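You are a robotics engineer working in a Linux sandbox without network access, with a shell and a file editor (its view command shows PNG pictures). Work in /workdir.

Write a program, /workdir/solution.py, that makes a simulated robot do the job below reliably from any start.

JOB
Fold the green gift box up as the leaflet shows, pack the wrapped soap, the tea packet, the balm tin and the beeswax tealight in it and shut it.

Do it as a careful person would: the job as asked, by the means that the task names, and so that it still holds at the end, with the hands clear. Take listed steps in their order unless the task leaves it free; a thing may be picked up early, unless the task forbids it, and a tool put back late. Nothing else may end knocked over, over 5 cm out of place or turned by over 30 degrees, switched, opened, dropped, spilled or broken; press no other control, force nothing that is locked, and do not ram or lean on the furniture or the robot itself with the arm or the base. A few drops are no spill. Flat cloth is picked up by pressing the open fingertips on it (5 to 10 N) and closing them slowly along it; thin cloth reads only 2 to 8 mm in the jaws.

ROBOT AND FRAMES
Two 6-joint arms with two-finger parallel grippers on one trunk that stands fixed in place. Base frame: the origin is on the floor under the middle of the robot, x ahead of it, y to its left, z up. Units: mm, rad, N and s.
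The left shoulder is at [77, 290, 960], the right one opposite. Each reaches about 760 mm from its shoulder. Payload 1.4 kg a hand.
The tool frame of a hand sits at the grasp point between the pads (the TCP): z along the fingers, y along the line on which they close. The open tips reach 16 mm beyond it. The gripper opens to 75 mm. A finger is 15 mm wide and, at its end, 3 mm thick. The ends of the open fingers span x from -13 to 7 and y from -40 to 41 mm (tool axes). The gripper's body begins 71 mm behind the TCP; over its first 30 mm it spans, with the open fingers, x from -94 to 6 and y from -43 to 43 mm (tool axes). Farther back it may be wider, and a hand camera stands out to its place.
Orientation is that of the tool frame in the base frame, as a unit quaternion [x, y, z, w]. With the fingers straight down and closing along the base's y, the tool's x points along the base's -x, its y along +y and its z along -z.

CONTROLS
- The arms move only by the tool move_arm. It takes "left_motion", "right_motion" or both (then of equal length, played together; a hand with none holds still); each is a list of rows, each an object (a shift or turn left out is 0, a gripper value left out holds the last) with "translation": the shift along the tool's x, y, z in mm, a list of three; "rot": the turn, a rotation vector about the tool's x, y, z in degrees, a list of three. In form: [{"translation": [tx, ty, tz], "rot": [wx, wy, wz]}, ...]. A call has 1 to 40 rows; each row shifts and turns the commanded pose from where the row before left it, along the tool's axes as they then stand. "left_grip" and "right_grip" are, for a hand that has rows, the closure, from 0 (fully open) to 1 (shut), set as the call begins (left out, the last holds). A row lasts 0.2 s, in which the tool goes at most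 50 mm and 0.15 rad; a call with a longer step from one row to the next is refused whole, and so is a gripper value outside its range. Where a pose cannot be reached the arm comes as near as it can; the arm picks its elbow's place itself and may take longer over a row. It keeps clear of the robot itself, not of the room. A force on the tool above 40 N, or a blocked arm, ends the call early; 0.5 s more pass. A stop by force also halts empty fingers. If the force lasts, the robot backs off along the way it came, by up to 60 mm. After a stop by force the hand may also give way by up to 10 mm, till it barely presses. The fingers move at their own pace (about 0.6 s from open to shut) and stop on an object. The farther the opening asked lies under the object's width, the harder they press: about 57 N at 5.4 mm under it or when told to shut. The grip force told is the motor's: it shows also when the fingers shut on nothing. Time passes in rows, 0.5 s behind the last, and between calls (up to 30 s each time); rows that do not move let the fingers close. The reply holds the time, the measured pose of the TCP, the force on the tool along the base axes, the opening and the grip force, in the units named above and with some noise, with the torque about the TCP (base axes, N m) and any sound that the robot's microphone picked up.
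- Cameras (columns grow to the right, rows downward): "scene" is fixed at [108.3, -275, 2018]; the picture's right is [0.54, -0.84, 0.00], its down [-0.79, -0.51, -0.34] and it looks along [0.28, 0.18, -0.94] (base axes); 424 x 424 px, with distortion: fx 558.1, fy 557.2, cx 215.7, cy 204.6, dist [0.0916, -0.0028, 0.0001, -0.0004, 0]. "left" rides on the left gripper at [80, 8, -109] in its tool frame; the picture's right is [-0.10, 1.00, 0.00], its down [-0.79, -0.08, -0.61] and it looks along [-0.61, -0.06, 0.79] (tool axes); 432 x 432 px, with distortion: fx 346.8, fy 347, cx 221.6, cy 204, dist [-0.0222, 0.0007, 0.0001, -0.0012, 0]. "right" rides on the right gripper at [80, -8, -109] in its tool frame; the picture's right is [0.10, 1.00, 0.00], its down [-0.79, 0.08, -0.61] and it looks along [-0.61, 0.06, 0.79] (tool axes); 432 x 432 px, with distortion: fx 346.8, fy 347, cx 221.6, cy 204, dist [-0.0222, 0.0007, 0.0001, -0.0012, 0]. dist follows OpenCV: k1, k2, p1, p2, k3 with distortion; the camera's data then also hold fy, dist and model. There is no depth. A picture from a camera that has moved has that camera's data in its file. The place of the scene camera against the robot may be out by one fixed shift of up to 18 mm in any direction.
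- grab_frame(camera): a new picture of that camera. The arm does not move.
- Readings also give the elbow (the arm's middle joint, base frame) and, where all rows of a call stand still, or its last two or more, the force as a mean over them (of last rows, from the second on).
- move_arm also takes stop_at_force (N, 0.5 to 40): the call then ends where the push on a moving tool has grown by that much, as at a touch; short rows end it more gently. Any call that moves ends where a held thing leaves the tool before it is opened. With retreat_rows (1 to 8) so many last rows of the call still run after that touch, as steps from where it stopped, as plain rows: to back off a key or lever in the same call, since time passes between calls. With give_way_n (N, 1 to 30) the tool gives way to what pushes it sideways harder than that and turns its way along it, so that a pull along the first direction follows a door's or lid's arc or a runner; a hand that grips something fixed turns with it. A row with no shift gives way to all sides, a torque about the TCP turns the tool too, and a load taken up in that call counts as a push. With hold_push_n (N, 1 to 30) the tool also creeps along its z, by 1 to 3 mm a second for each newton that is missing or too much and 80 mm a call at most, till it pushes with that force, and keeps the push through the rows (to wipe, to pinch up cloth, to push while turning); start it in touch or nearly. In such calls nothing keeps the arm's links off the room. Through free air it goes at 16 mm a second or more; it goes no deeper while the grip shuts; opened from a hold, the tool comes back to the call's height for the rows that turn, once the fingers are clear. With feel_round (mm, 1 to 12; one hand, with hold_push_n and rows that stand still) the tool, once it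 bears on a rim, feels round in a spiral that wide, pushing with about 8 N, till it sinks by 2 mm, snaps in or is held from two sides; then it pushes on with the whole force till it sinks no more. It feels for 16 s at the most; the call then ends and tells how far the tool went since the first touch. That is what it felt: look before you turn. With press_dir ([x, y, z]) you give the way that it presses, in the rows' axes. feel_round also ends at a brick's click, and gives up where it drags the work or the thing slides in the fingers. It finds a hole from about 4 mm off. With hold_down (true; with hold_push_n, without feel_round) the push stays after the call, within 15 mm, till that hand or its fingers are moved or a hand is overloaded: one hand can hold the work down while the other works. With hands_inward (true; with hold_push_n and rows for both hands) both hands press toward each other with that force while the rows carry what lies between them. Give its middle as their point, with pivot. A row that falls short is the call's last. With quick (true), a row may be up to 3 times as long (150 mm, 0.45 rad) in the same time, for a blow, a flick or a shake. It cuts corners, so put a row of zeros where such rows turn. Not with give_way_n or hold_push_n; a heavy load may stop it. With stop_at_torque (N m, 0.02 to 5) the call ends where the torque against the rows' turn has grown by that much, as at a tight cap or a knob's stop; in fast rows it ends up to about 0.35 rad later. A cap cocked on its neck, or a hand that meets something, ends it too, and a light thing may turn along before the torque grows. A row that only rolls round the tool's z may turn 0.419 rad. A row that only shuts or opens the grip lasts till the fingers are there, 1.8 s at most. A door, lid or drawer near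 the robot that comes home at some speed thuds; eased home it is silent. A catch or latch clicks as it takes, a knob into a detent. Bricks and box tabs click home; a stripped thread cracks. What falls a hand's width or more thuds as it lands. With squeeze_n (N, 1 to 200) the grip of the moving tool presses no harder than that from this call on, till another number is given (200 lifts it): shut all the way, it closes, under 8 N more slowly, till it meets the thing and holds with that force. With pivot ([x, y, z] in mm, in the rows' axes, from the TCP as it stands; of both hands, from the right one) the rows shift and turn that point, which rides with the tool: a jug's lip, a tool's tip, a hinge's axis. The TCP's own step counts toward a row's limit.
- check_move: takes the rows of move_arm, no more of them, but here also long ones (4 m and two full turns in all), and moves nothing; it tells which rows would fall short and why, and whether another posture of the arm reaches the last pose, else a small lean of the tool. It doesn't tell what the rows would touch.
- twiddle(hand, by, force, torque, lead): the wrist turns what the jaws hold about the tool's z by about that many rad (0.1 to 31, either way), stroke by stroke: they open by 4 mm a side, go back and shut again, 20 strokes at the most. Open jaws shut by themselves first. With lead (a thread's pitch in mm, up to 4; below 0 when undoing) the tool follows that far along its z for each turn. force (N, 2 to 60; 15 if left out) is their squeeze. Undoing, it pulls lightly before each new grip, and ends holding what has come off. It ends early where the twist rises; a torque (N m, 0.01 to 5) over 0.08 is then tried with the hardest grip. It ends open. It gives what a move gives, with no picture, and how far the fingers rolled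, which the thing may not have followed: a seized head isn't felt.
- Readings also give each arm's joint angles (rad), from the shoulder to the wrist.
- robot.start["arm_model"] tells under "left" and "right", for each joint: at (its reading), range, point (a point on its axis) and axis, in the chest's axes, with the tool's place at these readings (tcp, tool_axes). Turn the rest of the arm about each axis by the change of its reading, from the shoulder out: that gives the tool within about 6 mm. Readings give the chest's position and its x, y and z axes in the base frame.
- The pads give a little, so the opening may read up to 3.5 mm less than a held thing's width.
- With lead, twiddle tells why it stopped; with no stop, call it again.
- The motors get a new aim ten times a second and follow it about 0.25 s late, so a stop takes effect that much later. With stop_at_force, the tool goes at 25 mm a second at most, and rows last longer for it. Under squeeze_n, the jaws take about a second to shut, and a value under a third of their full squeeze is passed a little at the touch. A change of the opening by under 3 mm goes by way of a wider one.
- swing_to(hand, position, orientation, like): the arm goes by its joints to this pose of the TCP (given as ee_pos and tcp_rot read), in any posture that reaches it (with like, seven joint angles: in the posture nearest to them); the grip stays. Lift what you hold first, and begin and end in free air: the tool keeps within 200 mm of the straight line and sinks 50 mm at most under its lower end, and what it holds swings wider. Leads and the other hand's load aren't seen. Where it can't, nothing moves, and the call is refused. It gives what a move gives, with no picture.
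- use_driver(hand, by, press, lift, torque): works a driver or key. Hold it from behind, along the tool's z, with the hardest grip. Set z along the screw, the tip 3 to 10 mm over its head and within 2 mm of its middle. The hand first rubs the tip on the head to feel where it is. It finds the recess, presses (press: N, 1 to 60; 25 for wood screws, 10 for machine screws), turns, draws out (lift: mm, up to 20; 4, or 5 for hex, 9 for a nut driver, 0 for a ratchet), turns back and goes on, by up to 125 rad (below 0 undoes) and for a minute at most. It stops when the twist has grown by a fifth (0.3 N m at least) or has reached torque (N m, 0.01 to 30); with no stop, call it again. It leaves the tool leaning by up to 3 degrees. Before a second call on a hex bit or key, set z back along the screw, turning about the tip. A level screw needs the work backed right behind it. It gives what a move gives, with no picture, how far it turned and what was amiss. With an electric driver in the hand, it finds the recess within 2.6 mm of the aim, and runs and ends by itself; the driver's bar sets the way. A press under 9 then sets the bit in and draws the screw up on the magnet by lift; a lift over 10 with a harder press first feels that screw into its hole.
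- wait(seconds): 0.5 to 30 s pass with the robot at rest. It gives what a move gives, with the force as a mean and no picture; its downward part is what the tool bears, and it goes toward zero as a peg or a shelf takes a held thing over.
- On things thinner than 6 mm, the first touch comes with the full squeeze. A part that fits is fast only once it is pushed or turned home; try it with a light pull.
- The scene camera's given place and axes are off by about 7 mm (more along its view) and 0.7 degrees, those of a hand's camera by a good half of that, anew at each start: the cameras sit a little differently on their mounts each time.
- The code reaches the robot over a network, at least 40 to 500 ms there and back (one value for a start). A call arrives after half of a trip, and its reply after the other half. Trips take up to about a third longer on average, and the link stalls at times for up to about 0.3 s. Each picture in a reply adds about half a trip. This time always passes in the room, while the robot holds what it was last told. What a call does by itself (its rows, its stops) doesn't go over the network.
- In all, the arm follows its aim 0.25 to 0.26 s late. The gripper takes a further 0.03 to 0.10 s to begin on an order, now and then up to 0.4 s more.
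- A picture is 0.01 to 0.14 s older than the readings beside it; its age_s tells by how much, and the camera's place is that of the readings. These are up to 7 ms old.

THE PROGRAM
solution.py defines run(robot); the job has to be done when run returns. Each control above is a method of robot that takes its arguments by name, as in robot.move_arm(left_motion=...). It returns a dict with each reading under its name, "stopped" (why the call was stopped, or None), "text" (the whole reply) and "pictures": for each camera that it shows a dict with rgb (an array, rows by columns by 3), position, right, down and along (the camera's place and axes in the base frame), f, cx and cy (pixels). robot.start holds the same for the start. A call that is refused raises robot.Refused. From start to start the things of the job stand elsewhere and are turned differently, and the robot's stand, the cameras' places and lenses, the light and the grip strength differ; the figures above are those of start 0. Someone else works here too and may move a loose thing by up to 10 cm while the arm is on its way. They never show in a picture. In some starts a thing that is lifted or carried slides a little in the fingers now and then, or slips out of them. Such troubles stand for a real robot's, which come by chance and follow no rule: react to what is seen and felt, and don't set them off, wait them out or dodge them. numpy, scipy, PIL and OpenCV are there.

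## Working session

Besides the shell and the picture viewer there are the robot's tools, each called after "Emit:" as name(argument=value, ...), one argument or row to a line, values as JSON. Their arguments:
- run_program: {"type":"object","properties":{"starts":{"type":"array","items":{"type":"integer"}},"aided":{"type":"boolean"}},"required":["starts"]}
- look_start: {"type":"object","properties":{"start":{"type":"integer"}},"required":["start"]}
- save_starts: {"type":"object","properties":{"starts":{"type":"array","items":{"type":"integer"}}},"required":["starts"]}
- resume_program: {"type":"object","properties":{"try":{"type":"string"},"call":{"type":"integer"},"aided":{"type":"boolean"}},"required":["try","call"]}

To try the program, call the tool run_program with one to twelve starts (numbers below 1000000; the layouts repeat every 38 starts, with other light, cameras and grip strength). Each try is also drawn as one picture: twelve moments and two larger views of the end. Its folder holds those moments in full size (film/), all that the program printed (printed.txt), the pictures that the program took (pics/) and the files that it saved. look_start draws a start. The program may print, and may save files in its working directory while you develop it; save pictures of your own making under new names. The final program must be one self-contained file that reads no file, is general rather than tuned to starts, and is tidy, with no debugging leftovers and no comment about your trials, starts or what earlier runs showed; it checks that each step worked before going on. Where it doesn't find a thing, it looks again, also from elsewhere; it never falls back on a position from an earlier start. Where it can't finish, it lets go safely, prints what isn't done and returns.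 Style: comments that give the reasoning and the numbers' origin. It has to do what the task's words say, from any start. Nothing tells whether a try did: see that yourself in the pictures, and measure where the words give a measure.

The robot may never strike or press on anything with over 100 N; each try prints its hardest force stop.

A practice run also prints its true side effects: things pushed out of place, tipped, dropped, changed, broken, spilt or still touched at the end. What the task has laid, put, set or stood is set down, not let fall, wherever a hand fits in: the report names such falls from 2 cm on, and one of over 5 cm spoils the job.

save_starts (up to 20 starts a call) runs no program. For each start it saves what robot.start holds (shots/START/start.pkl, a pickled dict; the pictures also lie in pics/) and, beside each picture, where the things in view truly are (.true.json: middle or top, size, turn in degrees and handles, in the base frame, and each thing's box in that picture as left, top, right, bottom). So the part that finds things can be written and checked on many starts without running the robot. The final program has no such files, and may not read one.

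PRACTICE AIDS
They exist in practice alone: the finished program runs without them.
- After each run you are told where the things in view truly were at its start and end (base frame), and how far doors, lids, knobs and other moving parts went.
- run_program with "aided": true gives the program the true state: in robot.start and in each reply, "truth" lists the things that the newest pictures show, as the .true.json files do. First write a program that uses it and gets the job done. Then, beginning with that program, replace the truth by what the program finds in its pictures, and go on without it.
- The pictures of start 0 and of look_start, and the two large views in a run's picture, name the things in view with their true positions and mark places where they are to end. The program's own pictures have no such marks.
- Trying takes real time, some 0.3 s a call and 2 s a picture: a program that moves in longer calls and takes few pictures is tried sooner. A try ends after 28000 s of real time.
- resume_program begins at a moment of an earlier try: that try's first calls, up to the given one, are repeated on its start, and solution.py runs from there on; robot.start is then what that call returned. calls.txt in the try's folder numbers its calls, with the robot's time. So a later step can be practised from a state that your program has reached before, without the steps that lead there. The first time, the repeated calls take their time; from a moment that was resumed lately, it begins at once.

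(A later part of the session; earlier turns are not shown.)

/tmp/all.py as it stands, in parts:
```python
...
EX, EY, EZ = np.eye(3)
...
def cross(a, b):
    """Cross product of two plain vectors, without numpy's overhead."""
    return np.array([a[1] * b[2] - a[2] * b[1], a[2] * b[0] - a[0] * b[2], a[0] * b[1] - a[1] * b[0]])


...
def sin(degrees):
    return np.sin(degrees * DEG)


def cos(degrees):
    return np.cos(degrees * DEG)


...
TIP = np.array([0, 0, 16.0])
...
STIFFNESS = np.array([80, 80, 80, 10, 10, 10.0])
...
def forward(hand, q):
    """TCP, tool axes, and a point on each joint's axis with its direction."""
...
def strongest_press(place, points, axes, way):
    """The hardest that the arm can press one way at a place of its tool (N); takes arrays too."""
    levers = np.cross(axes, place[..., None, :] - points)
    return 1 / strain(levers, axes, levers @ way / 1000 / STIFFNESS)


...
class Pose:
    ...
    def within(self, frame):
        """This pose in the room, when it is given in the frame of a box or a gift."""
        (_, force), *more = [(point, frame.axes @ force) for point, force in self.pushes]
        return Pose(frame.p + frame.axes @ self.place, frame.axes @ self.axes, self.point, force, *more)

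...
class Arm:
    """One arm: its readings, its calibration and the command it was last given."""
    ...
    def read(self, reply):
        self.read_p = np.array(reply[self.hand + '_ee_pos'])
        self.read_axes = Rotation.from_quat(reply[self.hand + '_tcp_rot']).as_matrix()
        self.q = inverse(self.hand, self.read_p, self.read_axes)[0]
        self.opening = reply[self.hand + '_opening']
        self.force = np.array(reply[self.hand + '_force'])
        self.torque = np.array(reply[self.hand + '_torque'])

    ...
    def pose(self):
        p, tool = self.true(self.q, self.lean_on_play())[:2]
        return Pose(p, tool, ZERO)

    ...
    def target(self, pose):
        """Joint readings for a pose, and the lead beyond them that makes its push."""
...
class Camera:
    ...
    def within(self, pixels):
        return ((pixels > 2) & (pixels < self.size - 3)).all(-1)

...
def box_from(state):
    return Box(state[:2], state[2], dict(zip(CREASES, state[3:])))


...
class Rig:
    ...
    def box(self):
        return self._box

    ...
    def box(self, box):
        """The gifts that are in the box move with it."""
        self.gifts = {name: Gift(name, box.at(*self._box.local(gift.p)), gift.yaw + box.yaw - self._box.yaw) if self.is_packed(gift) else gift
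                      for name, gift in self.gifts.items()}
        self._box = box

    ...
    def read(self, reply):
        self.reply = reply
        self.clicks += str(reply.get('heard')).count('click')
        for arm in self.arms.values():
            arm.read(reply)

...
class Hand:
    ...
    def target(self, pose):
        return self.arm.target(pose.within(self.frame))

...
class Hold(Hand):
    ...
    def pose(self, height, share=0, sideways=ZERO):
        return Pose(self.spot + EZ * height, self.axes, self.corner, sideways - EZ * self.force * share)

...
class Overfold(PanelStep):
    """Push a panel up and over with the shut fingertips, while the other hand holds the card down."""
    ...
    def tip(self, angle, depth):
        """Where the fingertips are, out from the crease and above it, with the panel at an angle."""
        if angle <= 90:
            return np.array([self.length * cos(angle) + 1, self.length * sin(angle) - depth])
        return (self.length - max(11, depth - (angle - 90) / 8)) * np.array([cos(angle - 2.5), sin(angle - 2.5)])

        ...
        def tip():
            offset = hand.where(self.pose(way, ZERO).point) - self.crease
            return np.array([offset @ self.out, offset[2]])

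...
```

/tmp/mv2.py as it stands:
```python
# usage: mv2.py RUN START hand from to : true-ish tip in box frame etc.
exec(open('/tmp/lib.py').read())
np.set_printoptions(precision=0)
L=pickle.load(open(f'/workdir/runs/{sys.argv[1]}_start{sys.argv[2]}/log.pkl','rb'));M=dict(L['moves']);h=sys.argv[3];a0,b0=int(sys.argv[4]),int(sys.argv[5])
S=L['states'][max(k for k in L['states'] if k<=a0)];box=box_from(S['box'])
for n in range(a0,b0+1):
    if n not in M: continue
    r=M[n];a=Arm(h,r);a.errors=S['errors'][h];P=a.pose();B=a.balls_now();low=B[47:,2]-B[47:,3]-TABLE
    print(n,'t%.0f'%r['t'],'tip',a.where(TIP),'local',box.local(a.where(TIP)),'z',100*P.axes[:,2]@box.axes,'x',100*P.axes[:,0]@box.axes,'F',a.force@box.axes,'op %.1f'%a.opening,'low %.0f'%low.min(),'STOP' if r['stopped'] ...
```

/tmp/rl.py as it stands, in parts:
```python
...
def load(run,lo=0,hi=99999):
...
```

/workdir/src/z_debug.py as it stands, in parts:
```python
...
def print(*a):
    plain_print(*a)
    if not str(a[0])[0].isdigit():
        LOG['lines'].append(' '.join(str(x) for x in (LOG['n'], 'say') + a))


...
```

View /workdir/runs/069_start212/film.png

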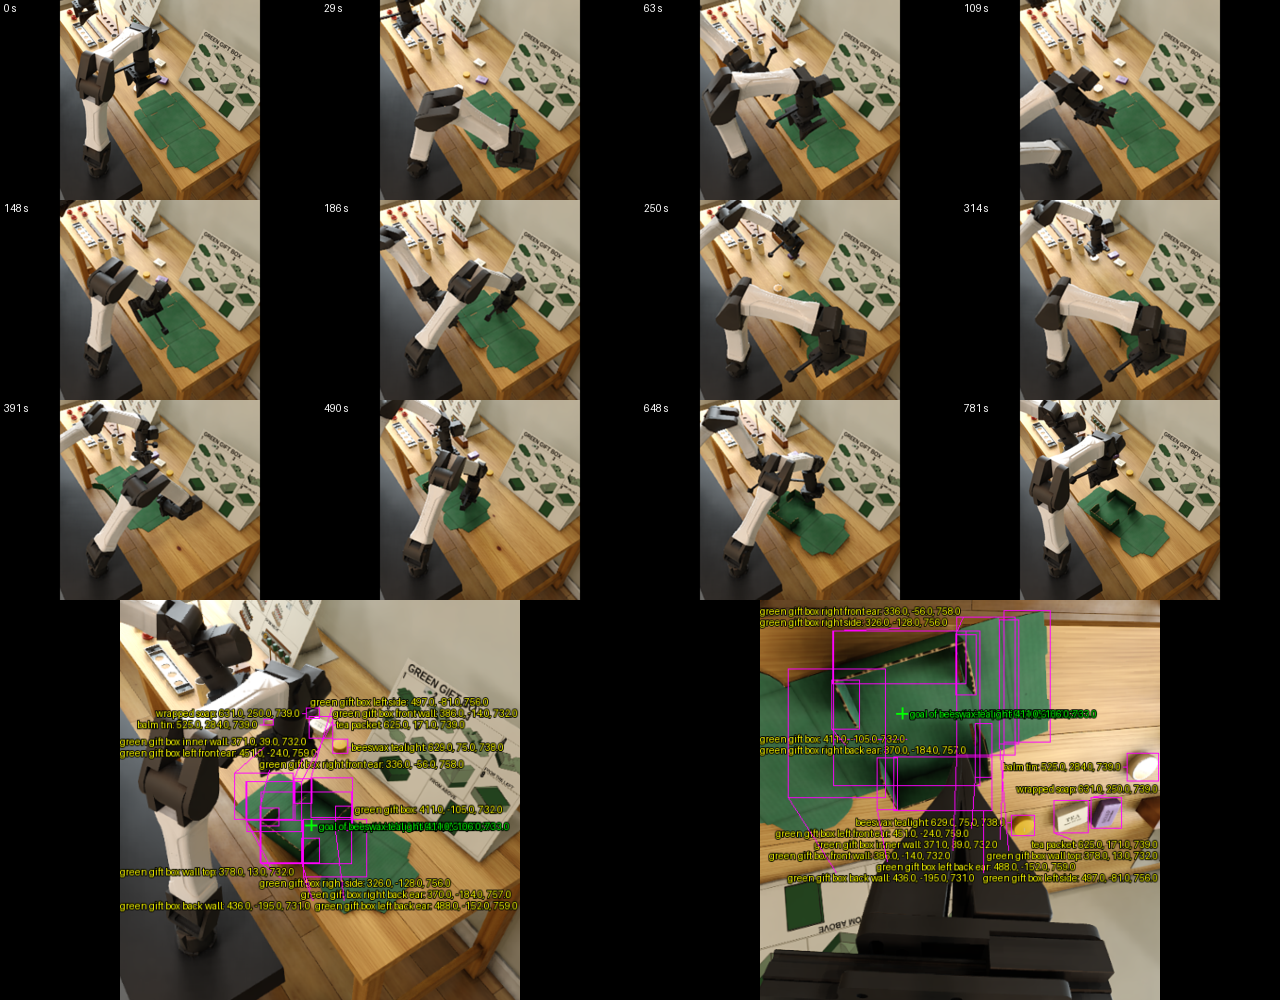

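```bash
cd /workdir; python3 /tmp/mv2.py 069 212 left 335 352; echo; python3 /tmp/mv2.py 069 212 right 333 346; echo; python3 /tmp/mv2.py 069 212 left 378 392; sed -n 1,150p src/b_arm.py
```

```text
335 t675 tip [364.  83. 737.] local [ -11. -190.    7.] z [-27.   6. -96.] x [ 96.   1. -27.] F [ 3. -2.  1.] op 0.3 low 160 
336 t676 tip [359.  86. 735.] local [  -8. -194.    5.] z [-26.   5. -96.] x [ 97.   1. -26.] F [-0. -0.  1.] op 0.3 low 158 
337 t677 tip [359.  86. 735.] local [  -8. -194.    5.] z [-26.   5. -96.] x [ 97.   2. -26.] F [ 1. -0.  1.] op 0.3 low 158 
338 t679 tip [364.  66. 734.] local [  -7. -173.    4.] z [-27.   6. -96.] x [ 96.   1. -27.] F [  3. -10.   5.] op 0.3 low 157 
339 t681 tip [365.  65. 748.] local [  -7. -172.   18.] z [-26.   5. -96.] x [ 96.   1. -26.] F [-0. -7. -3.] op 0.3 low 171 
340 t684 tip [366.  55. 774.] local [  -6. -162.   44.] z [-26.  -0. -97.] x [ 97.  -1. -26.] F [  2. -13.   3.] op 0.3 low 197 
341 t685 tip [367.  56. 775.] local [  -7. -162.   45.] z [-26.   0. -97.] x [ 97.  -1. -26.] F [-1. -2. -0.] op 0.3 low 198 
342 t686 tip [367.  56. 775.] local [  -7. -162.   45.] z [-26.   0. -97.] x [ 97.  -1. -26.] F [-1. -1. -1.] op 0.3 low 199 
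343 t687 tip [367.  56. 775.] local [  -7. -162.   45.] z [-26.   0. -97.] x [ 97.  -1. -26.] F [-1. -2. -0.] op 0.3 low 199 
344 t688 tip [367.  56. 775.] local [  -7. -162.   45.] z [-26.   0. -97.] x [ 97.  -1. -26.] F [-1. -2.  1.] op 0.3 low 199 
345 t690 tip [359.  82. 734.] local [  -6. -190.    4.] z [-25.   6. -97.] x [ 97.   0. -25.] F [0. 1. 2.] op 0.3 low 158 
346 t691 tip [361.  79. 733.] local [  -8. -186.    3.] z [-26.   6. -96.] x [ 97.   1. -26.] F [ 2. -4.  2.] op 0.3 low 157 
347 t692 tip [361.  79. 733.] local [  -7. -187.    3.] z [-26.   6. -96.] x [ 97.   1. -26.] F [-2. -0.  5.] op 0.3 low 156 
348 t693 tip [360.  79. 733.] local [  -7. -187.    3.] z [-27.   5. -96.] x [ 96.   1. -27.] F [-2. -1.  7.] op 0.3 low 156 
349 t694 tip [360.  79. 733.] local [  -7. -187.    3.] z [-27.   5. -96.] x [ 96.   1. -27.] F [-2.  1.  5.] op 0.3 low 156 
350 t695 tip [360.  77. 733.] local [  -6. -185.    3.] z [-27.   3. -96.] x [ 96.  -0. -27.] F [ 2. -7.  4.] op 0.3 low 157 
351 t698 tip [384.  12. 780.] local [ -12. -115.   50.] z [-30.  14. -94.] x [ 95.   2. -30.] F [ 1. -3.  1.] op 0.3 low 202 
352 t700 tip [392. -17. 785.] local [-11. -85.  55.] z [-29.  15. -94.] x [ 96.   3. -29.] F [ 2. -5.  1.] op 0.3 low 206 

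333 t672 tip [ 440. -242.  732.] local [  5. 144.   2.] z [ 15.  10. -98.] x [-26. -96. -14.] F [-0.  2. 14.] op 0.0 low 142 
334 t674 tip [ 440. -242.  732.] local [  5. 144.   2.] z [ 15.  10. -98.] x [-26. -96. -14.] F [ 1.  0. 15.] op 0.0 low 142 
335 t675 tip [ 440. -242.  732.] local [  5. 144.   2.] z [ 15.  10. -98.] x [-26. -96. -14.] F [ 0.  2. 15.] op 0.0 low 142 
336 t676 tip [ 440. -242.  732.] local [  5. 144.   2.] z [ 15.  10. -98.] x [-26. -96. -14.] F [-1.  0. 15.] op 0.0 low 142 
337 t677 tip [ 439. -240.  732.] local [  5. 142.   2.] z [ 16.   9. -98.] x [-26. -96. -13.] F [-2.  6. 16.] op 0.0 low 142 
338 t679 tip [ 439. -240.  732.] local [  5. 142.   2.] z [ 16.   9. -98.] x [-26. -96. -13.] F [-3.  4. 16.] op 0.0 low 142 
339 t681 tip [ 439. -240.  732.] local [  5. 142.   2.] z [ 16.   9. -98.] x [-26. -96. -13.] F [-3.  6. 16.] op 0.0 low 142 
340 t684 tip [ 439. -240.  732.] local [  5. 142.   2.] z [ 15.   9. -98.] x [-26. -96. -13.] F [-3.  4. 15.] op 0.0 low 142 
341 t685 tip [ 439. -240.  732.] local [  5. 142.   2.] z [ 15.   9. -98.] x [-26. -96. -13.] F [-3.  4. 15.] op 0.0 low 142 
342 t686 tip [ 439. -240.  732.] local [  5. 142.   2.] z [ 15.   9. -98.] x [-26. -96. -13.] F [-2.  5. 15.] op 0.0 low 142 
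343 t687 tip [ 439. -240.  732.] local [  5. 142.   2.] z [ 15.   9. -98.] x [-26. -96. -13.] F [-3.  5. 16.] op 0.0 low 142 
344 t688 tip [ 439. -240.  732.] local [  5. 142.   2.] z [ 15.   9. -98.] x [-26. -96. -13.] F [-2.  5. 16.] op 0.0 low 142 
345 t690 tip [ 439. -240.  732.] local [  5. 142.   2.] z [ 15.  10. -98.] x [-26. -96. -13.] F [-2.  4. 16.] op 0.0 low 142 
346 t691 tip [ 439. -240.  732.] local [  5. 142.   2.] z [ 15.  10. -98.] x [-26. -96. -13.] F [-3.  5. 16.] op 0.0 low 142 

378 t740 tip [359.  85. 737.] local [  -7. -193.    7.] z [-50.   4. -87.] x [ 87.   3. -50.] F [ 2. -3.  1.] op 0.3 low 153 
379 t743 tip [362.  66. 735.] local [  -5. -174.    5.] z [-50.   5. -86.] x [ 86.   3. -50.] F [ 2. -8.  6.] op 0.3 low 150 
380 t745 tip [363.  65. 748.] local [  -5. -172.   18.] z [-51.   4. -86.] x [ 86.   2. -50.] F [-0. -5. -4.] op 0.3 low 163 
381 t748 tip [379.   6. 787.] local [  -4. -111.   57.] z [-51.  15. -85.] x [ 86.   6. -51.] F [ 2. -3.  1.] op 0.3 low 200 
382 t751 tip [355.  86. 734.] local [  -3. -195.    4.] z [-49.   3. -87.] x [ 87.   1. -49.] F [2. 1. 8.] op 0.3 low 151 
383 t752 tip [355.  86. 735.] local [  -3. -195.    5.] z [-49.   3. -87.] x [ 87.   1. -49.] F [ 6. -6.  7.] op 0.3 low 151 
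384 t753 tip [355.  86. 735.] local [  -4. -195.    5.] z [-49.   3. -87.] x [ 87.   1. -49.] F [ 6. -8. 10.] op 0.3 low 151 
385 t755 tip [354.  81. 735.] local [  -1. -191.    5.] z [-50.  -0. -87.] x [ 87.  -2. -50.] F [  6. -14.  15.] op 0.3 low 151 
386 t757 tip [386.  26. 767.] local [ -17. -128.   37.] z [-54.  20. -81.] x [ 84.  11. -53.] F [-1. -1. -3.] op 0.3 low 174 
387 t760 tip [361.  80. 734.] local [  -7. -187.    4.] z [-50.   6. -86.] x [ 87.   3. -50.] F [ 3.  2. 11.] op 0.3 low 150 
388 t763 tip [362.  67. 735.] local [  -5. -175.    5.] z [-51.   4. -86.] x [ 86.   2. -51.] F [  4. -10.  11.] op 0.3 low 150 
389 t765 tip [364.  65. 744.] local [  -6. -172.   14.] z [-51.   5. -86.] x [ 86.   4. -51.] F [-1. -6. -3.] op 0.3 low 159 
390 t768 tip [365.  58. 767.] local [  -5. -165.   37.] z [-50.  -1. -87.] x [ 87.   1. -50.] F [  1. -14.   2.] op 0.3 low 183 
391 t769 tip [365.  63. 764.] local [  -6. -169.   34.] z [-50.   0. -87.] x [ 87.   1. -50.] F [-1.  1.  1.] op 0.3 low 180 STOP
392 t770 tip [365.  63. 764.] local [  -6. -170.   34.] z [-50.  -0. -87.] x [ 87.   1. -50.] F [-0. -0.  0.] op 0.3 low 180 
# ---------------------------------------------------------------- the arms

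HANDS = ('left', 'right')
OTHER = {'left': 'right', 'right': 'left'}
SIDE = {'left': 1.0, 'right': -1.0}

# Joints, links and ranges as robot.start["arm_model"] gives them. The third of
# the seven joint readings never moves. The first is kept from swinging back to the trunk.
MOVING = [0, 1, 3, 4, 5, 6]
Q_MIN = np.array([-1.4, -1.536, 0.24, -1.536, 0.035, -2.059])
Q_MAX = np.array([1.62, 2.059, 3.054, 1.536, 3.107, 2.059])
UPPER_ARM, FOREARM, CRANK = 264.0, np.hypot(245, 60), np.arctan2(245, 60) - np.pi / 2
WRIST = np.array([44, 0, 166.3])  # the TCP seen from the wrist, tool axes
TIP = np.array([0, 0, 16.0])

# How the joints give, from comparing commands, readings and pictures: the
# motors' stiffness (N m/rad), the lag that friction leaves behind a command,
# the play between motor and link, and the links' sag (rad per N m of weight).
STIFFNESS = np.array([80, 80, 80, 10, 10, 10.0])
LAG = np.array([8, 22, 18, 15, 16, 16]) * 1e-3
PLAY = np.array([0.2, 0.1, 0.02, 0.05, 0.13, 0.11]) * DEG
SAG = np.array([0, 0.05, 0, 0.4, 0.3, 0]) * DEG


def shoulder(hand):
    return np.array([60, 300 * SIDE[hand], 960.0])


def forward(hand, q):
    """TCP, tool axes, and a point on each joint's axis with its direction."""
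    side = SIDE[hand]
    plane = turn(-side * q[0] * EZ)
    pitch = q[1] + q[2] + q[3]
    points = [shoulder(hand)]
    for length, angle in ((20, np.pi / 2), (UPPER_ARM, q[1]), (FOREARM, q[1] + q[2] + CRANK), (74, pitch)):
        points.append(points[-1] + length * (plane[:, 0] * np.sin(angle) + EZ * np.cos(angle)))
    pitched = plane @ turn(pitch * EY)
    tool = pitched @ turn(-side * (q[4] - np.pi / 2) * EX) @ turn(-side * q[5] * EZ)
    axes = [-side * EZ, plane[:, 1], plane[:, 1], plane[:, 1], -side * pitched[:, 0], -side * tool[:, 2]]
    return points[-1] + tool @ WRIST, tool, np.array(points + points[-1:]), np.array(axes)


def inverse(hand, p, tool):
    """Joint angles for one pose or an array of poses (elbow up).

    Also gives the reach left over (in 100 mm) and the joints' points and axes.
    """
    side, origin = SIDE[hand], shoulder(hand)
    wrist = p - tool @ WRIST - origin
    yaw = np.arctan2(wrist[..., 1], wrist[..., 0])
    out = np.stack([np.cos(yaw), np.sin(yaw), 0 * yaw], -1)
    across = np.stack([-np.sin(yaw), np.cos(yaw), 0 * yaw], -1)
    m0, m1, m2 = (out[..., None] * tool).sum(-2), (across[..., None] * tool).sum(-2), tool[..., 2, :]
    swing = np.arcsin(np.clip(-m1[..., 2], -1, 1))
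    pitch = np.arctan2(m0[..., 2], m2[..., 2]) % (2 * np.pi)
    c, s = np.cos(pitch), np.sin(pitch)
    roll = np.arctan2(np.cos(swing) * m1[..., 0] + np.sin(swing) * (s * m0[..., 0] + c * m2[..., 0]),
                      c * m0[..., 0] - s * m2[..., 0])
    r, z = np.hypot(wrist[..., 0], wrist[..., 1]) - 20 - 74 * s, wrist[..., 2] - 74 * c
    span = np.hypot(r, z)
    elbow = np.arccos(np.clip((span ** 2 - UPPER_ARM ** 2 - FOREARM ** 2) / (2 * UPPER_ARM * FOREARM), -1, 1))
    lift = np.arctan2(r, z) - np.arctan2(FOREARM * np.sin(elbow), UPPER_ARM + FOREARM * np.cos(elbow))
    q = np.stack([-side * yaw, lift, elbow - CRANK, pitch - lift - elbow + CRANK,
                  np.pi / 2 - side * swing, -side * roll], -1)

    def along(angle):
        return out * np.sin(angle)[..., None] + EZ * np.cos(angle)[..., None]

    points = np.stack([0 * out, 20 * out, 20 * out + UPPER_ARM * along(lift),
                       wrist - 74 * along(pitch), wrist, wrist], -2) + origin
    axes = np.stack([0 * out - side * EZ, across, across, across,
                     -side * along(pitch + np.pi / 2), -side * tool[..., 2]], -2)
    return q, (512 - span) / 100, points, axes


def weight_torques(hand, q):
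    """Torque of the arm's own weight on each joint (N m); masses fitted to the sag."""
    _, tool, points, axes = forward(hand, q)
    masses = np.array([1.47, 0.98, 0.47, 0.4, 0.75]) * 9.81e-3
    centres = np.vstack([(points[1:4] + points[2:5]) / 2, points[4] + tool[:, 2] * 20, points[4] + tool @ [5, 0, 80]])
    levers = centres[None] - points[:, None]
    carried = np.arange(1, 6)[None] >= np.arange(6)[:, None]
    return ((levers[..., 0] * axes[:, 1:2] - levers[..., 1] * axes[:, :1]) * carried) @ masses


def strain(levers, axes, lead):
    """Share of the allowed lead of the command over the joints that a push uses.

    The robot calls the arm blocked when the wrist's pitch trails by about 0.13
    rad, another joint by 0.18 rad or the tool by 140 mm; friction takes its part.
    """
    shift = np.linalg.norm((levers * lead[..., None]).sum(-2), axis=-1)
    twist = np.linalg.norm((axes * lead[..., None]).sum(-2), axis=-1)
    return np.max([np.abs(lead[..., 3]) / 0.108, np.abs(lead).max(-1) / 0.15, shift / 102, twist / 0.29], 0)


def strongest_press(place, points, axes, way):
    """The hardest that the arm can press one way at a place of its tool (N); takes arrays too."""
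    levers = np.cross(axes, place[..., None, :] - points)
    return 1 / strain(levers, axes, levers @ way / 1000 / STIFFNESS)


@cache
def hand_balls(hand, opening):
    """The hand as balls (x, y, z, radius) in the tool frame."""
    parts = [((-12, 0, -72, 20), (-80, 0, -72, 20), 4), ((-44, 0, -100, 32), (-44, 0, -166, 32), 4),
             ((88, 8 * SIDE[hand], -120, 22),) * 2 + (1,), ((62, 6 * SIDE[hand], -122, 10), (0, 0, -122, 10), 4)]
    for k in (1, -1):
        parts += [((0, k * (opening / 2 + 2), 11, 5), (-3, k * (opening / 2 + 7), -45, 12), 6),
                  ((-12, k * (opening / 2 + 3), 2, 5), (-88, k * (opening / 2 + 10), -58, 14), 7),
                  ((-12, k * 44, -72, 18), (-84, k * 44, -72, 18), 4)]
    return np.vstack([np.linspace(*part) for part in parts])


# The fingers' ends are there to touch the card and the table; all else keeps off.
ENDS = hand_balls('left', 0)[:, 2] >= -15
# The balls that follow the hand's: wrist motor, wrist, forearm, upper arm.
ARM_RADII = [34] * 2 + [34] * 3 + [36, 34, 36, 42, 48, 57, 57] + [42, 44, 54, 59, 62]
MOTOR, UPPER = len(ENDS) + 1, len(ENDS) + 12
OUTERMOST = [4, 6, 8, 10, 13, 18, 22, 25, 26, 29, 30, 35, 39, 42, 43, 46, 47, 48, *range(49, 64, 2)]


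def ball_gap(a, b):
    return (cdist(a[:, :3], b[:, :3]) - a[:, 3:] - b[:, 3]).min()


class Pose:
    """Where a point of the tool is to be, with what axes, and how it is to push."""

    def __init__(self, place, axes, point=TIP, force=ZERO, second=None):
        self.axes, self.point = axes, np.asarray(point, float)
        self.p = np.asarray(place, float) - axes @ self.point
        self.pushes = [(self.point, force)] + ([second] if second else [])

    @property
    def place(self):
        return self.p + self.axes @ self.point

    def moved(self, shift):
        return Pose(self.place + shift, self.axes, self.point)

    def within(self, frame):
        """This pose in the room, when it is given in the frame of a box or a gift."""
        (_, force), *more = [(point, frame.axes @ force) for point, force in self.pushes]
        return Pose(frame.p + frame.axes @ self.place, frame.axes @ self.axes, self.point, force, *more)

    def line_to(self, goal, step):
        """Poses from here to the goal, no more than step mm and 0.1 rad apart."""
        rotation = turn_between(self.axes, goal.axes)
        count = int(max(np.linalg.norm(goal.p - self.p) / step, np.linalg.norm(rotation) / 0.1) + 1)
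```

```bash
cd /workdir; sed -n 150,290p src/b_arm.py; for d in runs/068_start* runs/067_start*; do echo "== $d"; awk '/plan Overfold top/{f=1} /plan (Overfold front|RollIn)/{f=0} f' $d/lines.txt | grep -a "plan Overfold top\|edge\|push 65" | cut -c1-130 | head -8; done
```

```text
        count = int(max(np.linalg.norm(goal.p - self.p) / step, np.linalg.norm(rotation) / 0.1) + 1)
        return [Pose(self.p + (goal.p - self.p) * f, self.axes @ turn(rotation * f), ZERO) for f in blend(0, 1, count)]


class Arm:
    """One arm: its readings, its calibration and the command it was last given."""

    def __init__(self, hand, start):
        self.hand, self.origin = hand, shoulder(hand)
        # Found by the calibration: the joints' zeros, then shift and turn of
        # the shoulder, then shift and turn of the camera on its mount.
        self.errors = np.zeros(18)
        self.load = np.zeros((0, 3))  # corners of what the hand carries, tool frame
        self.pinching = False  # whether the jaws are meant to be holding something
        self.read(start)
        self.forget_command()

    def read(self, reply):
        self.read_p = np.array(reply[self.hand + '_ee_pos'])
        self.read_axes = Rotation.from_quat(reply[self.hand + '_tcp_rot']).as_matrix()
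        self.q = inverse(self.hand, self.read_p, self.read_axes)[0]
        self.opening = reply[self.hand + '_opening']
        self.force = np.array(reply[self.hand + '_force'])
        self.torque = np.array(reply[self.hand + '_torque'])

    def forget_command(self, trim=0):
        """After a stop the robot's command is where the arm stands."""
        self.command, self.aim = self.q.copy(), self.q.copy()
        self.way, self.lead, self.trim = np.zeros(6), np.zeros(6), np.zeros(6) + trim

    def lean_on_play(self):
        """Which side of its play each joint lies on: its motor has last pulled toward the command."""
        return np.clip((self.q - self.command) / (0.6 * LAG), -1, 1)

    def true(self, q, play=0):
        """As forward(), for where the arm truly is at the readings q."""
        p, tool, points, axes = forward(self.hand, q + self.errors[:6] + SAG * weight_torques(self.hand, q) + PLAY * play)
        tilt = turn(self.errors[9:12])
        return self.to_room(p), tilt @ tool, self.to_room(points), axes @ tilt.T

    def to_room(self, points):
        return self.origin + (points - self.origin) @ turn(self.errors[9:12]).T + self.errors[6:9]

    def pose(self):
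        p, tool = self.true(self.q, self.lean_on_play())[:2]
        return Pose(p, tool, ZERO)

    def aimed_pose(self):
        p, tool = self.true(self.aim)[:2]
        return Pose(p, tool, ZERO)

    def where(self, point):
        """Where a point of the tool truly is."""
        pose = self.pose()
        return pose.p + pose.axes @ point

    def solve(self, p, tool):
        """Readings at which the tool is at these true poses (sag aside), and the room to the joints' stops."""
        tilt = turn(self.errors[9:12])
        links, reach, points, axes = inverse(self.hand, self.origin + (p - self.origin - self.errors[6:9]) @ tilt,
                                             tilt.T @ tool)
        q = links - self.errors[:6]
        room = np.minimum(np.minimum(q, links) - Q_MIN, Q_MAX - np.maximum(q, links)).min(-1)
        return q, np.minimum(room, reach), self.to_room(points), axes

    def balls(self, p, tool, points, opening):
        """The hand, the wrist with its motor, the forearm and the upper arm as balls; takes arrays of poses too."""
        hand = hand_balls(self.hand, round(opening))
        t = np.linspace(0, 1, 7)[:, None]
        post, root, elbow, cuff, wrist = (points[..., None, k, :] for k in range(5))
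        motor = unit(np.cross(wrist - cuff, np.cross(EZ, root - post)))
        centres = np.concatenate([hand[:, :3] @ np.swapaxes(tool, -1, -2) + p[..., None, :],
                                  wrist + motor * [[42], [80]], wrist + (cuff - wrist) * t[::3],
                                  cuff + (elbow - cuff) * t, root + (elbow - root) * t[2:]], -2)
        radii = np.broadcast_to(np.r_[hand[:, 3], ARM_RADII], centres.shape[:-1])
        return np.concatenate([centres, radii[..., None]], -1)

    def balls_at(self, q, opening):
        return self.balls(*self.true(q)[:3], opening)

    def balls_now(self):
        return self.balls_at(self.q, self.opening)

    def target(self, pose):
        """Joint readings for a pose, and the lead beyond them that makes its push."""
        axes = pose.axes
        for _ in range(20):
            q, room, points, joint_axes = self.solve(pose.place - axes @ pose.point, axes)
            if room >= 0.04:
                break
            # At the edge of the range, keep the point and lean the hand outward.
            axes = turn(unit(cross(pose.place - self.origin, EZ)) * DEG) @ axes
        else:
            raise Trouble('the %s arm cannot reach %s' % (self.hand, pose.place.round()))
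        p = pose.place - axes @ pose.point
        lead = sum(np.cross(joint_axes, p + axes @ point - points) @ force for point, force in pose.pushes)
        lead = lead / 1000 / STIFFNESS
        lead /= max(1, strain(np.cross(joint_axes, p - points), joint_axes, lead))
        return np.r_[q - SAG * weight_torques(self.hand, q), lead]

    def correct(self, target):
        """Trim the command so that joints which have stuck short of the target get there."""
        error = target[:6] - self.q - PLAY * self.lean_on_play()
        stuck = np.abs(error) > 0.003
        lead = self.command - self.q - target[6:]
        self.aim, self.way = target[:6], np.where(stuck, np.sign(error), self.way)
        wanted = self.q + target[6:] + lead - np.clip(lead, -LAG, LAG) + 0.8 * error + LAG * self.way
        push = np.where(stuck, wanted, self.command) - self.q - LAG * self.way
        p, _, points, axes = forward(self.hand, self.q)
        push /= max(1, strain(np.cross(axes, p - points), axes, push) / 1.03)
        self.trim = self.q + push - self.aim - target[6:] - PLAY * self.way

    def joint_line(self, start, goal):
        """Targets along a straight line of the joints, as fast as rows may go, easing in at the end."""
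        poses = [forward(self.hand, q)[:2] for q in np.linspace(start, goal, 9)]
        pace = max(max(np.linalg.norm(a[0] - b[0]) / 40, np.linalg.norm(turn_between(a[1], b[1])) / 0.125)
                   for a, b in zip(poses, poses[1:]))
        count = int(8 * pace) + 1
        return [np.r_[start + (goal - start) * k / (count + 0.4), np.zeros(6)]
                for k in [*range(1, count + 1), count + 0.3, count + 0.4]]

    def rows(self, targets):
        """Rows for move_arm. Each joint is led by its friction's lag, the way it is going."""
        rows = []
        p0, tool0 = forward(self.hand, self.command)[:2]
        for target in targets:
            self.way = np.clip(self.way + (target[:6] - self.aim) / 0.002, -1, 1)
            self.aim, self.lead = target[:6], target[6:]
            command = np.clip(self.aim + (LAG + PLAY) * self.way + self.trim + target[6:], Q_MIN + 0.03, Q_MAX - 0.03)
            while True:
                p, tool = forward(self.hand, command)[:2]
                rotation = turn_between(tool0, tool)
                excess = max(np.linalg.norm(p - p0) / 49, np.linalg.norm(rotation) / 0.147)
                if excess <= 1:
                    break
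                command = self.command + (command - self.command) * 0.98 / excess
            rows.append({'translation': (tool0.T @ (p - p0)).tolist(), 'rot': (rotation / DEG).tolist()})
            self.command, p0, tool0 = command, p, tool
        return rows

== runs/068_start190
305 plan Overfold top 10 ('right', (0, -1, 15, -3), ((0, 140, 3.0), 57))
313   edge -4.9 lifted [52.7 16.5] True | front 6 top 5 inner 4 top 5
314   edge -4.9 lifted [27.9 44.9] True | front -0 top 49 inner 15 top 49
320   push 65 [-3.6  5.7 -3.2] | top 54
== runs/068_start191
331 plan Overfold top 9 ('right', (0, -1, 15, -3), ((0, 140, 3.0), 10))
340   edge -4.1 lifted [54.7 13.2] True | front 4 top 3 inner 2 top 3
341   edge -4.1 lifted [42.3 41.6] True | front 9 top 16 inner 14 top 16
342   edge -4.1 lifted [34.1 43.9] True | front 1 top 39 inner 15 top 39
343   edge -4.1 lifted [23.9 49.7] True | front -0 top 53 inner 15 top 53
346   push 65 [-0.3  6.6 -1.2] | top 56
== runs/068_start196
324 plan Overfold top 10 ('right', (0, -1, 15, -3), ((0, 140, 3.0), 23))
333   edge -3.9 lifted [53.  13.7] True | front 5 top 3 inner 3 top 3
334   edge -3.9 lifted [39.2 41.4] True | front 10 top 18 inner 14 top 18
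335   edge -3.9 lifted [29.7 43.2] True | front 0 top 44 inner 15 top 44
341   push 65 [ 0.3  2.3 -0.2] | top 48
== runs/068_start206
299 plan Overfold top 10 ('right', (0, -1, 15, -3), ((0, 140, 3.0), 57))
308   edge -5.0 lifted [53.4 18.1] True | front 6 top 5 inner 5 top 5
309   edge -5.0 lifted [27.7 45.7] True | front -0 top 50 inner 15 top 50
312   push 65 [-5.9  9.6 -2.5] | top 58
== runs/068_start207
228 plan Overfold top 10 ('right', (0, -1, 30, -3), ((0, 95, 3.0), 54))
236   edge -4.4 lifted [53.1 17.1] True | front 6 top 5 inner 5 top 5
237   edge -4.4 lifted [24.4 48.2] True | front -0 top 54 inner 15 top 54
241   push 65 [ 0.7 13.1 -0.3] | top 60
== runs/068_start208
352 plan Overfold top 10 ('right', (0, -1, 30, -3), ((0, 95, 3.0), 54))
360   edge -5.0 lifted [54.3 14.1] True | front 5 top 4 inner 4 top 4
361   edge -5.0 lifted [41.7 41.7] True | front 9 top 20 inner 14 top 20
362   edge -5.0 lifted [25.7 48. ] True | front -0 top 53 inner 14 top 53
368   push 65 [-3.5  9.3 -2.5] | top 58
== runs/068_start209
353 plan Overfold top 10 ('right', (0, -1, 30, -3), ((0, 140, 3.0), 16))
360   edge -3.0 lifted [53.4 20.5] True | front 6 top 6 inner 5 top 6
361   edge -3.0 lifted [24.1 49.9] True | front -0 top 54 inner 15 top 54
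364   push 65 [ 3.3 10.9  3.6] | top 57
== runs/068_start210
297 plan Overfold top 10 ('right', (0, -1, 15, -3), ((0, 140, 3.0), 51))
304   edge -4.0 lifted [54.2 13.3] True | front 5 top 4 inner 3 top 4
305   edge -4.0 lifted [41.3 42. ] True | front 10 top 18 inner 14 top 18
306   edge -4.0 lifted [30.5 44.8] True | front -0 top 46 inner 15 top 46
311   push 65 [1.8 4.5 0.7] | top 51
== runs/068_start211
340 plan Overfold top 10 ('right', (0, -1, 30, -3), ((0, 95, 3.0), 54))
347   edge -4.7 lifted [53.7 15.8] True | front 5 top 5 inner 4 top 5
348   edge -4.7 lifted [37.3 44.6] True | front 8 top 28 inner 14 top 28
349   edge -4.7 lifted [24.7 48.1] True | front -0 top 53 inner 14 top 53
353   push 65 [-0.5  7.7 -1.2] | top 55
== runs/068_start212
330 plan Overfold top 9 ('left', (0, 1, -15, -3), ((0, 140, 3.0), 7))
337   edge -3.1 lifted [55.2 13.5] True | front 3 top 2 inner 2 top 2
338   edge -3.1 lifted [45.3 40.3] True | front 10 top 12 inner 12 top 12
339   edge -3.1 lifted [44.6 39.9] True | front 10 top 12 inner 12 top 12
340   edge -3.1 lifted [43.8 39.9] True | front 10 top 12 inner 12 top 12
341   edge -3.1 lifted [43.9 38.1] True | front 9 top 13 inner 12 top 13
342   edge -3.1 lifted [44.  37.1] True | front 8 top 13 inner 12 top 13
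346   push 65 [-5.5  9.8  2.1] | top -0
== runs/068_start214
315 plan Overfold top 10 ('right', (0, -1, 15, -3), ((0, 95, 3.0), 57))
322   edge -4.4 lifted [53.1 16.7] True | front 5 top 5 inner 4 top 5
323   edge -4.4 lifted [33.  43.6] True | front 1 top 40 inner 15 top 40
324   edge -4.4 lifted [25.5 48.2] True | front -0 top 51 inner 15 top 51
329   push 65 [ 1.3  5.6 -2. ] | top 54
== runs/068_start215
== runs/067_start154
262 plan Overfold top 12 ('right', (0, -1, 15, -3), ((0, 95, 3.0), 48))
269   edge -4.5 lifted [53.4 12.2] True | front 5 top 4 inner 3 top 4
270   edge -4.5 lifted [38.7 41. ] True | front 11 top 17 inner 14 top 17
271   edge -4.5 lifted [37.4 41.7] True | front 10 top 20 inner 14 top 20
272   edge -4.5 lifted [30.2 42. ] True | front 1 top 41 inner 14 top 41
278   push 65 [-3.8  3.7 -1.1] | top 45
== runs/067_start155
414 plan Overfold top 10 ('right', (0, -1, 30, -3), ((0, 95, 3.0), 16))
423   edge -4.2 lifted [54.  15.3] True | front 5 top 5 inner 4 top 5
424   edge -4.2 lifted [32.7 43.6] True | front -0 top 45 inner 15 top 45
425   edge -4.2 lifted [26.4 47.5] True | front -0 top 53 inner 15 top 53
431   push 65 [-1.4  9.   1.3] | top 58
== runs/067_start156
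256 plan Overfold top -40 (None, None, None)
268 plan Overfold top 11 ('right', (0, -1, 15, -3), ((0, 95, 3.0), 59))
275   edge -3.4 lifted [53.9 16.6] True | front 5 top 4 inner 4 top 4
276   edge -3.4 lifted [38.5 43.4] True | front 6 top 27 inner 14 top 27
277   edge -3.4 lifted [29.6 46.3] True | front 1 top 46 inner 14 top 46
282   push 65 [2.  4.4 1.6] | top 52
== runs/067_start158
333 plan Overfold top 9 ('right', (0, -1, 15, -3), ((0, 95, 3.0), 2))
342   edge -5.0 lifted [54.8 12.9] True | front 4 top 3 inner 3 top 3
343   edge -5.0 lifted [-8.  38.7] False | front -0 top -0 inner -0 top -0
349   edge -5.0 lifted [54.  15.1] True | front 4 top 3 inner 3 top 3
350   edge -5.0 lifted [-8.5 38.3] False | front -0 top -0 inner -0 top -0
355   edge -5.0 lifted [54.3 10.8] True | front 3 top 3 inner 2 top 3
356   edge -5.0 lifted [45.  35.5] True | front 8 top 13 inner 12 top 13
357   edge -5.0 lifted [-10.   37.6] False | front -0 top -0 inner -0 top -0
== runs/067_start161
262 plan Overfold top 10 ('right', (0, -1, 15, -3), ((0, 140, 3.0), 49))
269   edge -4.8 lifted [53.9 17.1] True | front 4 top 5 inner 4 top 5
270   edge -4.8 lifted [-5.7 46. ] False | front -0 top -0 inner -0 top -0
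273   edge -5.0 lifted [53.4 18.1] True | front 4 top 5 inner 5 top 5
274   edge -5.0 lifted [-5.7 46.5] False | front -0 top -0 inner 0 top -0
279   edge -4.9 lifted [53.6 17.2] True | front 4 top 4 inner 4 top 4
280   edge -4.9 lifted [-5.  45.1] False | front -0 top -0 inner -0 top -0
281 say Trouble: the fingers slip off the edge of the top
== runs/067_start162
279 plan Overfold top 9 ('right', (0, -1, 30, -3), ((0, 95, 3.0), 57))
286   edge -4.5 lifted [53.4 16.2] True | front 6 top 5 inner 5 top 5
287   edge -4.5 lifted [29.6 45.6] True | front 2 top 43 inner 15 top 43
292   push 65 [0.9 4.5 2.4] | top 47
== runs/067_start164
268 plan Overfold top 11 ('right', (0, -1, 15, -3), ((0, 140, 3.0), 16))
277   edge -4.1 lifted [53.4 18.6] True | front 7 top 6 inner 5 top 6
278   edge -4.1 lifted [25.1 47.1] True | front -0 top 53 inner 15 top 53
284   push 65 [-0.2  8.3  0.3] | top 54
== runs/067_start167
253 plan Overfold top 8 ('right', (0, -1, 30, -3), ((0, 95, 3.0), 57))
261   edge -2.3 lifted [48.9 11.2] True | front 5 top 4 inner 3 top 4
262   edge -2.3 lifted [36.6 41.2] True | front 12 top 16 inner 14 top 16
263   edge -2.3 lifted [35.1 42.7] True | front 12 top 18 inner 14 top 18
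264   edge -2.3 lifted [26.1 42.9] True | front 0 top 44 inner 15 top 44
270   push 65 [-0.4  5.5 -1.4] | top 50
== runs/067_start176
327 plan Overfold top 11 ('right', (0, -1, 15, -3), ((0, 95, 3.0), 2))
334   edge -4.0 lifted [53.2 18.1] True | front 6 top 5 inner 5 top 5
335   edge -4.0 lifted [28.  48.3] True | front 3 top 45 inner 15 top 45
340   push 65 [-1.9  3.6 -0.5] | top 52
== runs/067_start177
== runs/067_start179
248 plan Overfold top 10 ('right', (0, -1, 15, -3), ((0, 140, 3.0), 6))
255   edge -3.7 lifted [53.  11.1] True | front 4 top 3 inner 3 top 3
256   edge -3.7 lifted [33.4 38.4] True | front 11 top 13 inner 12 top 13
257   edge -3.7 lifted [33.1 38.3] True | front 11 top 14 inner 12 top 14
258   edge -3.7 lifted [32.7 39. ] True | front 11 top 14 inner 13 top 14
259   edge -3.7 lifted [31.2 40.6] True | front 11 top 15 inner 14 top 15
260   edge -3.7 lifted [30.2 42.4] True | front 11 top 18 inner 14 top 18
265   push 65 [-2.6 -7.7 -3.5] | top 13
== runs/067_start181
281 plan Overfold top 10 ('right', (0, -1, 30, -3), ((0, 95, 3.0), 57))
288   edge 3.0 lifted [48.1 12. ] True | front 3 top 2 inner 2 top 2
289   edge 3.0 lifted [35.2 41.4] True | front 10 top 14 inner 13 top 14
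290   edge 3.0 lifted [32.7 44.3] True | front 10 top 16 inner 14 top 16
291   edge 3.0 lifted [26.  46.6] True | front 4 top 34 inner 15 top 34
294   push 65 [-1.1 -3.9 -1.2] | top 46
```

```bash
cd /workdir; cat > /tmp/q1.py <<'E'
exec(open('/tmp/lib.py').read())
np.set_printoptions(precision=3)
L=pickle.load(open('/workdir/runs/069_start212/log.pkl','rb'));M=dict(L['moves'])
S=L['states'][330];box=box_from(S['box'])
st=Overfold(box,'top',155); way=(0,1,-15,-3)
felt=np.array([-3.2,0]); out=st.out
radial=lambda a: out*cos(a)+EZ*sin(a)
def lifting(angle,share=1,ahead=0):
    slope=angle*(1-8/max(angle,40)); force=radial(slope+90)*220/55.3*min(1,angle/47)-radial(slope)*8.8
    return st.pose(way,st.tip(angle+ahead,1.5)+felt,force*share)
for n,p in ((339,lifting(22)),(340,lifting(62)),(341,lifting(43.7,1,15)),(344,lifting(43.1,1.3,15))):
    a=Arm('left',M[n]);a.errors=S['errors']['left']
    t=a.target(p.within(box))
    print(n,'q',a.q,'aim-q',t[:6]-a.q,'lead',t[6:],'sum',t[:6]+t[6:]-a.q)
    P,tool,points,axes=forward('left',a.q)
    tau=np.cross(axes,P-points)@a.force/1000+axes@a.torque
    print('   measured tau/K',-tau/STIFFNESS, 'cmd',t[:6]+t[6:], M[n].keys() if n==341 else '')
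E
python3 /tmp/q1.py; sed -n 1,60p runs/069_start212/printed.txt | cut -c1-300
```

```text
339 q [0.638 0.614 1.927 0.366 1.698 0.986] aim-q [ 0.006 -0.004 -0.006  0.016 -0.001  0.018] lead [ 0.015 -0.009 -0.021 -0.108 -0.058  0.024] sum [ 0.02  -0.013 -0.027 -0.092 -0.059  0.042]
   measured tau/K [ 0.022 -0.03  -0.038 -0.148 -0.084  0.043] cmd [0.658 0.601 1.901 0.274 1.64  1.029] 
340 q [0.67  0.61  1.799 0.549 1.733 1.013] aim-q [ 0.011 -0.003 -0.017 -0.019 -0.029  0.028] lead [ 0.015  0.004 -0.013 -0.108 -0.055  0.024] sum [ 0.026  0.001 -0.03  -0.127 -0.084  0.052]
   measured tau/K [ 0.028 -0.012 -0.05  -0.289 -0.1    0.068] cmd [0.696 0.612 1.769 0.422 1.65  1.066] 
341 q [0.666 0.607 1.798 0.551 1.731 1.009] aim-q [ 0.012 -0.004 -0.002 -0.032 -0.027  0.029] lead [ 0.014 -0.004 -0.018 -0.108 -0.054  0.024] sum [ 0.026 -0.008 -0.019 -0.14  -0.082  0.053]
   measured tau/K [ 0.011 -0.005 -0.006 -0.035 -0.051  0.007] cmd [0.692 0.599 1.779 0.41  1.65  1.062] dict_keys(['stopped', 't', 'left_ee_pos', 'left_tcp_rot', 'left_force', 'left_torque', 'left_opening', 'left_grip_force', 'left_joint angles', 'left_elbow', 'right_ee_pos', 'right_tcp_rot', 'right_force', 'right_torque', 'right_opening', 'right_grip_force', 'right_joint angles', 'right_elbow', "left joints allow a turn about the tool's z of", 'chest position', 'chest axes'])
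344 q [0.666 0.605 1.802 0.546 1.731 1.007] aim-q [ 0.011 -0.002 -0.002 -0.03  -0.028  0.03 ] lead [ 0.014 -0.005 -0.018 -0.108 -0.054  0.024] sum [ 0.025 -0.007 -0.021 -0.138 -0.082  0.054]
   measured tau/K [ 0.01  -0.001 -0.005 -0.039 -0.052  0.012] cmd [0.691 0.598 1.781 0.408 1.649 1.061] 
Trouble: stopped in row 2 (left hand): the arm was blocked (hand on something outside)
398 end side+ 87 side- 84 front ear+ 88 front ear- 88 back ear+ 90 back ear- 89 cpu 3
```

```bash
cd /workdir; cat > /tmp/q2.py <<'E'
exec(open('/tmp/lib.py').read())
import glob,re
for d in sorted(glob.glob('/workdir/runs/06[5-8]_start*')):
    try: L=pickle.load(open(d+'/log.pkl','rb'))
    except: continue
    M=dict(L['moves']); out=[]; cur=None
    for l in L['lines']:
        w=l.split()
        if w[1]=='plan':
            cur=None
            if w[2:4]==['Overfold','top'] and 'None' not in l: cur=dict(hand=re.search(r"'(left|right)'",l)[1],way=l.split("', ")[1].split(')')[0],seq=[],s=None); out.append(cur)
        elif cur is not None and w[1]=='edge':
            n=int(w[0]); cur['seq'].append(l.split()[-1]+('' if 'True' in l else 'x'))
            if cur['s'] is None:
                F=[f for f in L['fits'] if f['n']<=n][-1]; box=box_from(F['fit'])
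                a=Arm(cur['hand'],M[n]);P,tool,points,axes=forward(cur['hand'],a.q)
                cur['s']=strongest_press(P+tool@TIP,points,axes,box.axes@EY); cur['yaw']=box.yaw
    for c in out:
        if c['s']: print(d[-12:],int(d.split('start')[1])%38,c['hand'][0],c['way'],'yaw %.0f'%c['yaw'],'cap %.1f'%c['s'],' '.join(c['seq']))
E
python3 /tmp/q2.py
```

```text
065_start100 24 r (0, -1, 15, -3 yaw 15 cap 9.0 5 47
065_start101 25 r (0, -1, 30, -3 yaw 2 cap 8.2 4 18 44
/065_start66 28 r (0, -1, 15, -3 yaw 357 cap 8.8 6 55
/065_start67 29 r (0, -1, 15, -3 yaw 15 cap 8.7 4 25 49
/065_start68 30 r (0, -1, 15, -3 yaw 373 cap 8.3 4 -1x 4 1x 7 2x
/065_start68 30 r (0, -1, 30, -3 yaw 373 cap 8.3 7 3x 10 56
/065_start70 32 r (0, -1, 15, 4 yaw 2 cap 8.4 5 48
/065_start71 33 l (0, 1, -30, -3 yaw 178 cap 9.1 4 16 26 49
/065_start72 34 r (0, -1, 30, -3 yaw 372 cap 8.4 5 15 18 36 53
/065_start74 36 r (0, -1, 30, -3 yaw 17 cap 8.3 4 -1x 2 -1 -1x 3 -1x
/065_start74 36 r (0, -1, 15, -3 yaw 15 cap 8.4 3 13 18 39 52
/065_start75 37 r (0, -1, 15, -3 yaw 374 cap 9.0 2 19 45
066_start107 31 r (0, -1, 15, -3 yaw -2 cap 8.3 7 55
066_start111 35 r (0, -1, 15, -3 yaw -3 cap 8.3 4 46
066_start138 24 r (0, -1, 15, -3 yaw 17 cap 9.1 5 45
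/066_start76 0 r (0, -1, 30, -3 yaw 17 cap 9.1 4 50
/066_start77 1 r (0, -1, 30, -3 yaw -0 cap 8.9 4 -1
/066_start77 1 r (0, -1, 15, -3 yaw 0 cap 8.9 2 13 14 15 16 16
/066_start79 3 r (0, -1, 15, -3 yaw 9 cap 8.4 4 -1x 5 -0x 5 -0x
/066_start79 3 r (0, -1, 30, -3 yaw 9 cap 8.4 4 -0x 4 -0x 3 -0x
/066_start79 3 r (0, -1, 30, 4 yaw 10 cap 8.4 4 16 22 53
/066_start81 5 r (0, -1, 30, -3 yaw 17 cap 8.4 5 46
/066_start83 7 r (0, -1, 15, -3 yaw 22 cap 8.4 5 49
/066_start84 8 r (0, -1, 15, -3 yaw 20 cap 8.7 3 15 14 15 16
/066_start87 11 l (0, 1, -30, -3 yaw 191 cap 5.7 2 11 11 11 11 11
/066_start89 13 r (0, -1, 15, -3 yaw -5 cap 8.2 5 44
/066_start90 14 r (0, -1, 15, -3 yaw 16 cap 8.3 4 29 49
067_start154 2 r (0, -1, 15, -3 yaw 36 cap 7.7 4 17 20 41
067_start155 3 r (0, -1, 30, -3 yaw 11 cap 8.3 5 45 53
067_start156 4 r (0, -1, 15, -3 yaw 361 cap 8.3 4 27 46
067_start158 6 r (0, -1, 15, -3 yaw 15 cap 8.3 3 -0x 3 -0x 3 13 -0x
067_start158 6 r (0, -1, 30, -3 yaw 15 cap 8.3 3 -1x 2 10 10 -0x 2 -0x
067_start158 6 r (0, -1, 30, 4 yaw 13 cap 8.4 4 14 15 27 50
067_start161 9 r (0, -1, 15, -3 yaw 2 cap 8.5 5 -0x 5 -0x 4 -0x
067_start161 9 r (0, -1, 30, -3 yaw 2 cap 8.5 6 0
067_start161 9 r (0, -1, 30, 4 yaw 2 cap 8.5 6 -0
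067_start161 9 r (0, -1, 15, 4 yaw 2 cap 8.5 9 50
067_start162 10 r (0, -1, 30, -3 yaw 0 cap 8.3 5 43
067_start164 12 r (0, -1, 15, -3 yaw -4 cap 8.3 6 53
067_start167 15 r (0, -1, 30, -3 yaw 394 cap 7.7 4 16 18 44
067_start176 24 r (0, -1, 15, -3 yaw -1 cap 8.5 5 45
067_start179 27 r (0, -1, 15, -3 yaw 31 cap 7.5 3 13 14 14 15 18
067_start181 29 r (0, -1, 30, -3 yaw 6 cap 8.5 2 14 16 34
068_start190 0 r (0, -1, 15, -3 yaw 12 cap 8.8 5 49
068_start191 1 r (0, -1, 15, -3 yaw 13 cap 8.3 3 16 39 53
068_start196 6 r (0, -1, 15, -3 yaw 17 cap 8.7 3 18 44
068_start206 16 r (0, -1, 15, -3 yaw 16 cap 9.1 5 50
068_start207 17 r (0, -1, 30, -3 yaw 29 cap 8.9 5 54
068_start208 18 r (0, -1, 30, -3 yaw 375 cap 8.3 4 20 53
068_start209 19 r (0, -1, 30, -3 yaw 12 cap 8.4 6 54
068_start210 20 r (0, -1, 15, -3 yaw 376 cap 9.0 4 18 46
068_start211 21 r (0, -1, 30, -3 yaw 15 cap 8.4 5 28 53
068_start212 22 l (0, 1, -15, -3 yaw 196 cap 5.3 2 12 12 12 13 13
068_start212 22 l (0, 1, -30, -3 yaw 196 cap 5.0 2 -0
068_start212 22 l (0, 1, -30, 4 yaw 197 cap 4.8 2 11 11 11 11 11
068_start212 22 l (0, 1, -30, 10 yaw 198 cap 4.7 2 -0
068_start212 22 l (0, 1, -30, -10 yaw 197 cap 5.1 2 1
068_start212 22 l (0, 1, -30, -3 yaw 197 cap 4.9 2 -0
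068_start214 24 r (0, -1, 15, -3 yaw 15 cap 9.0 5 40 51
```

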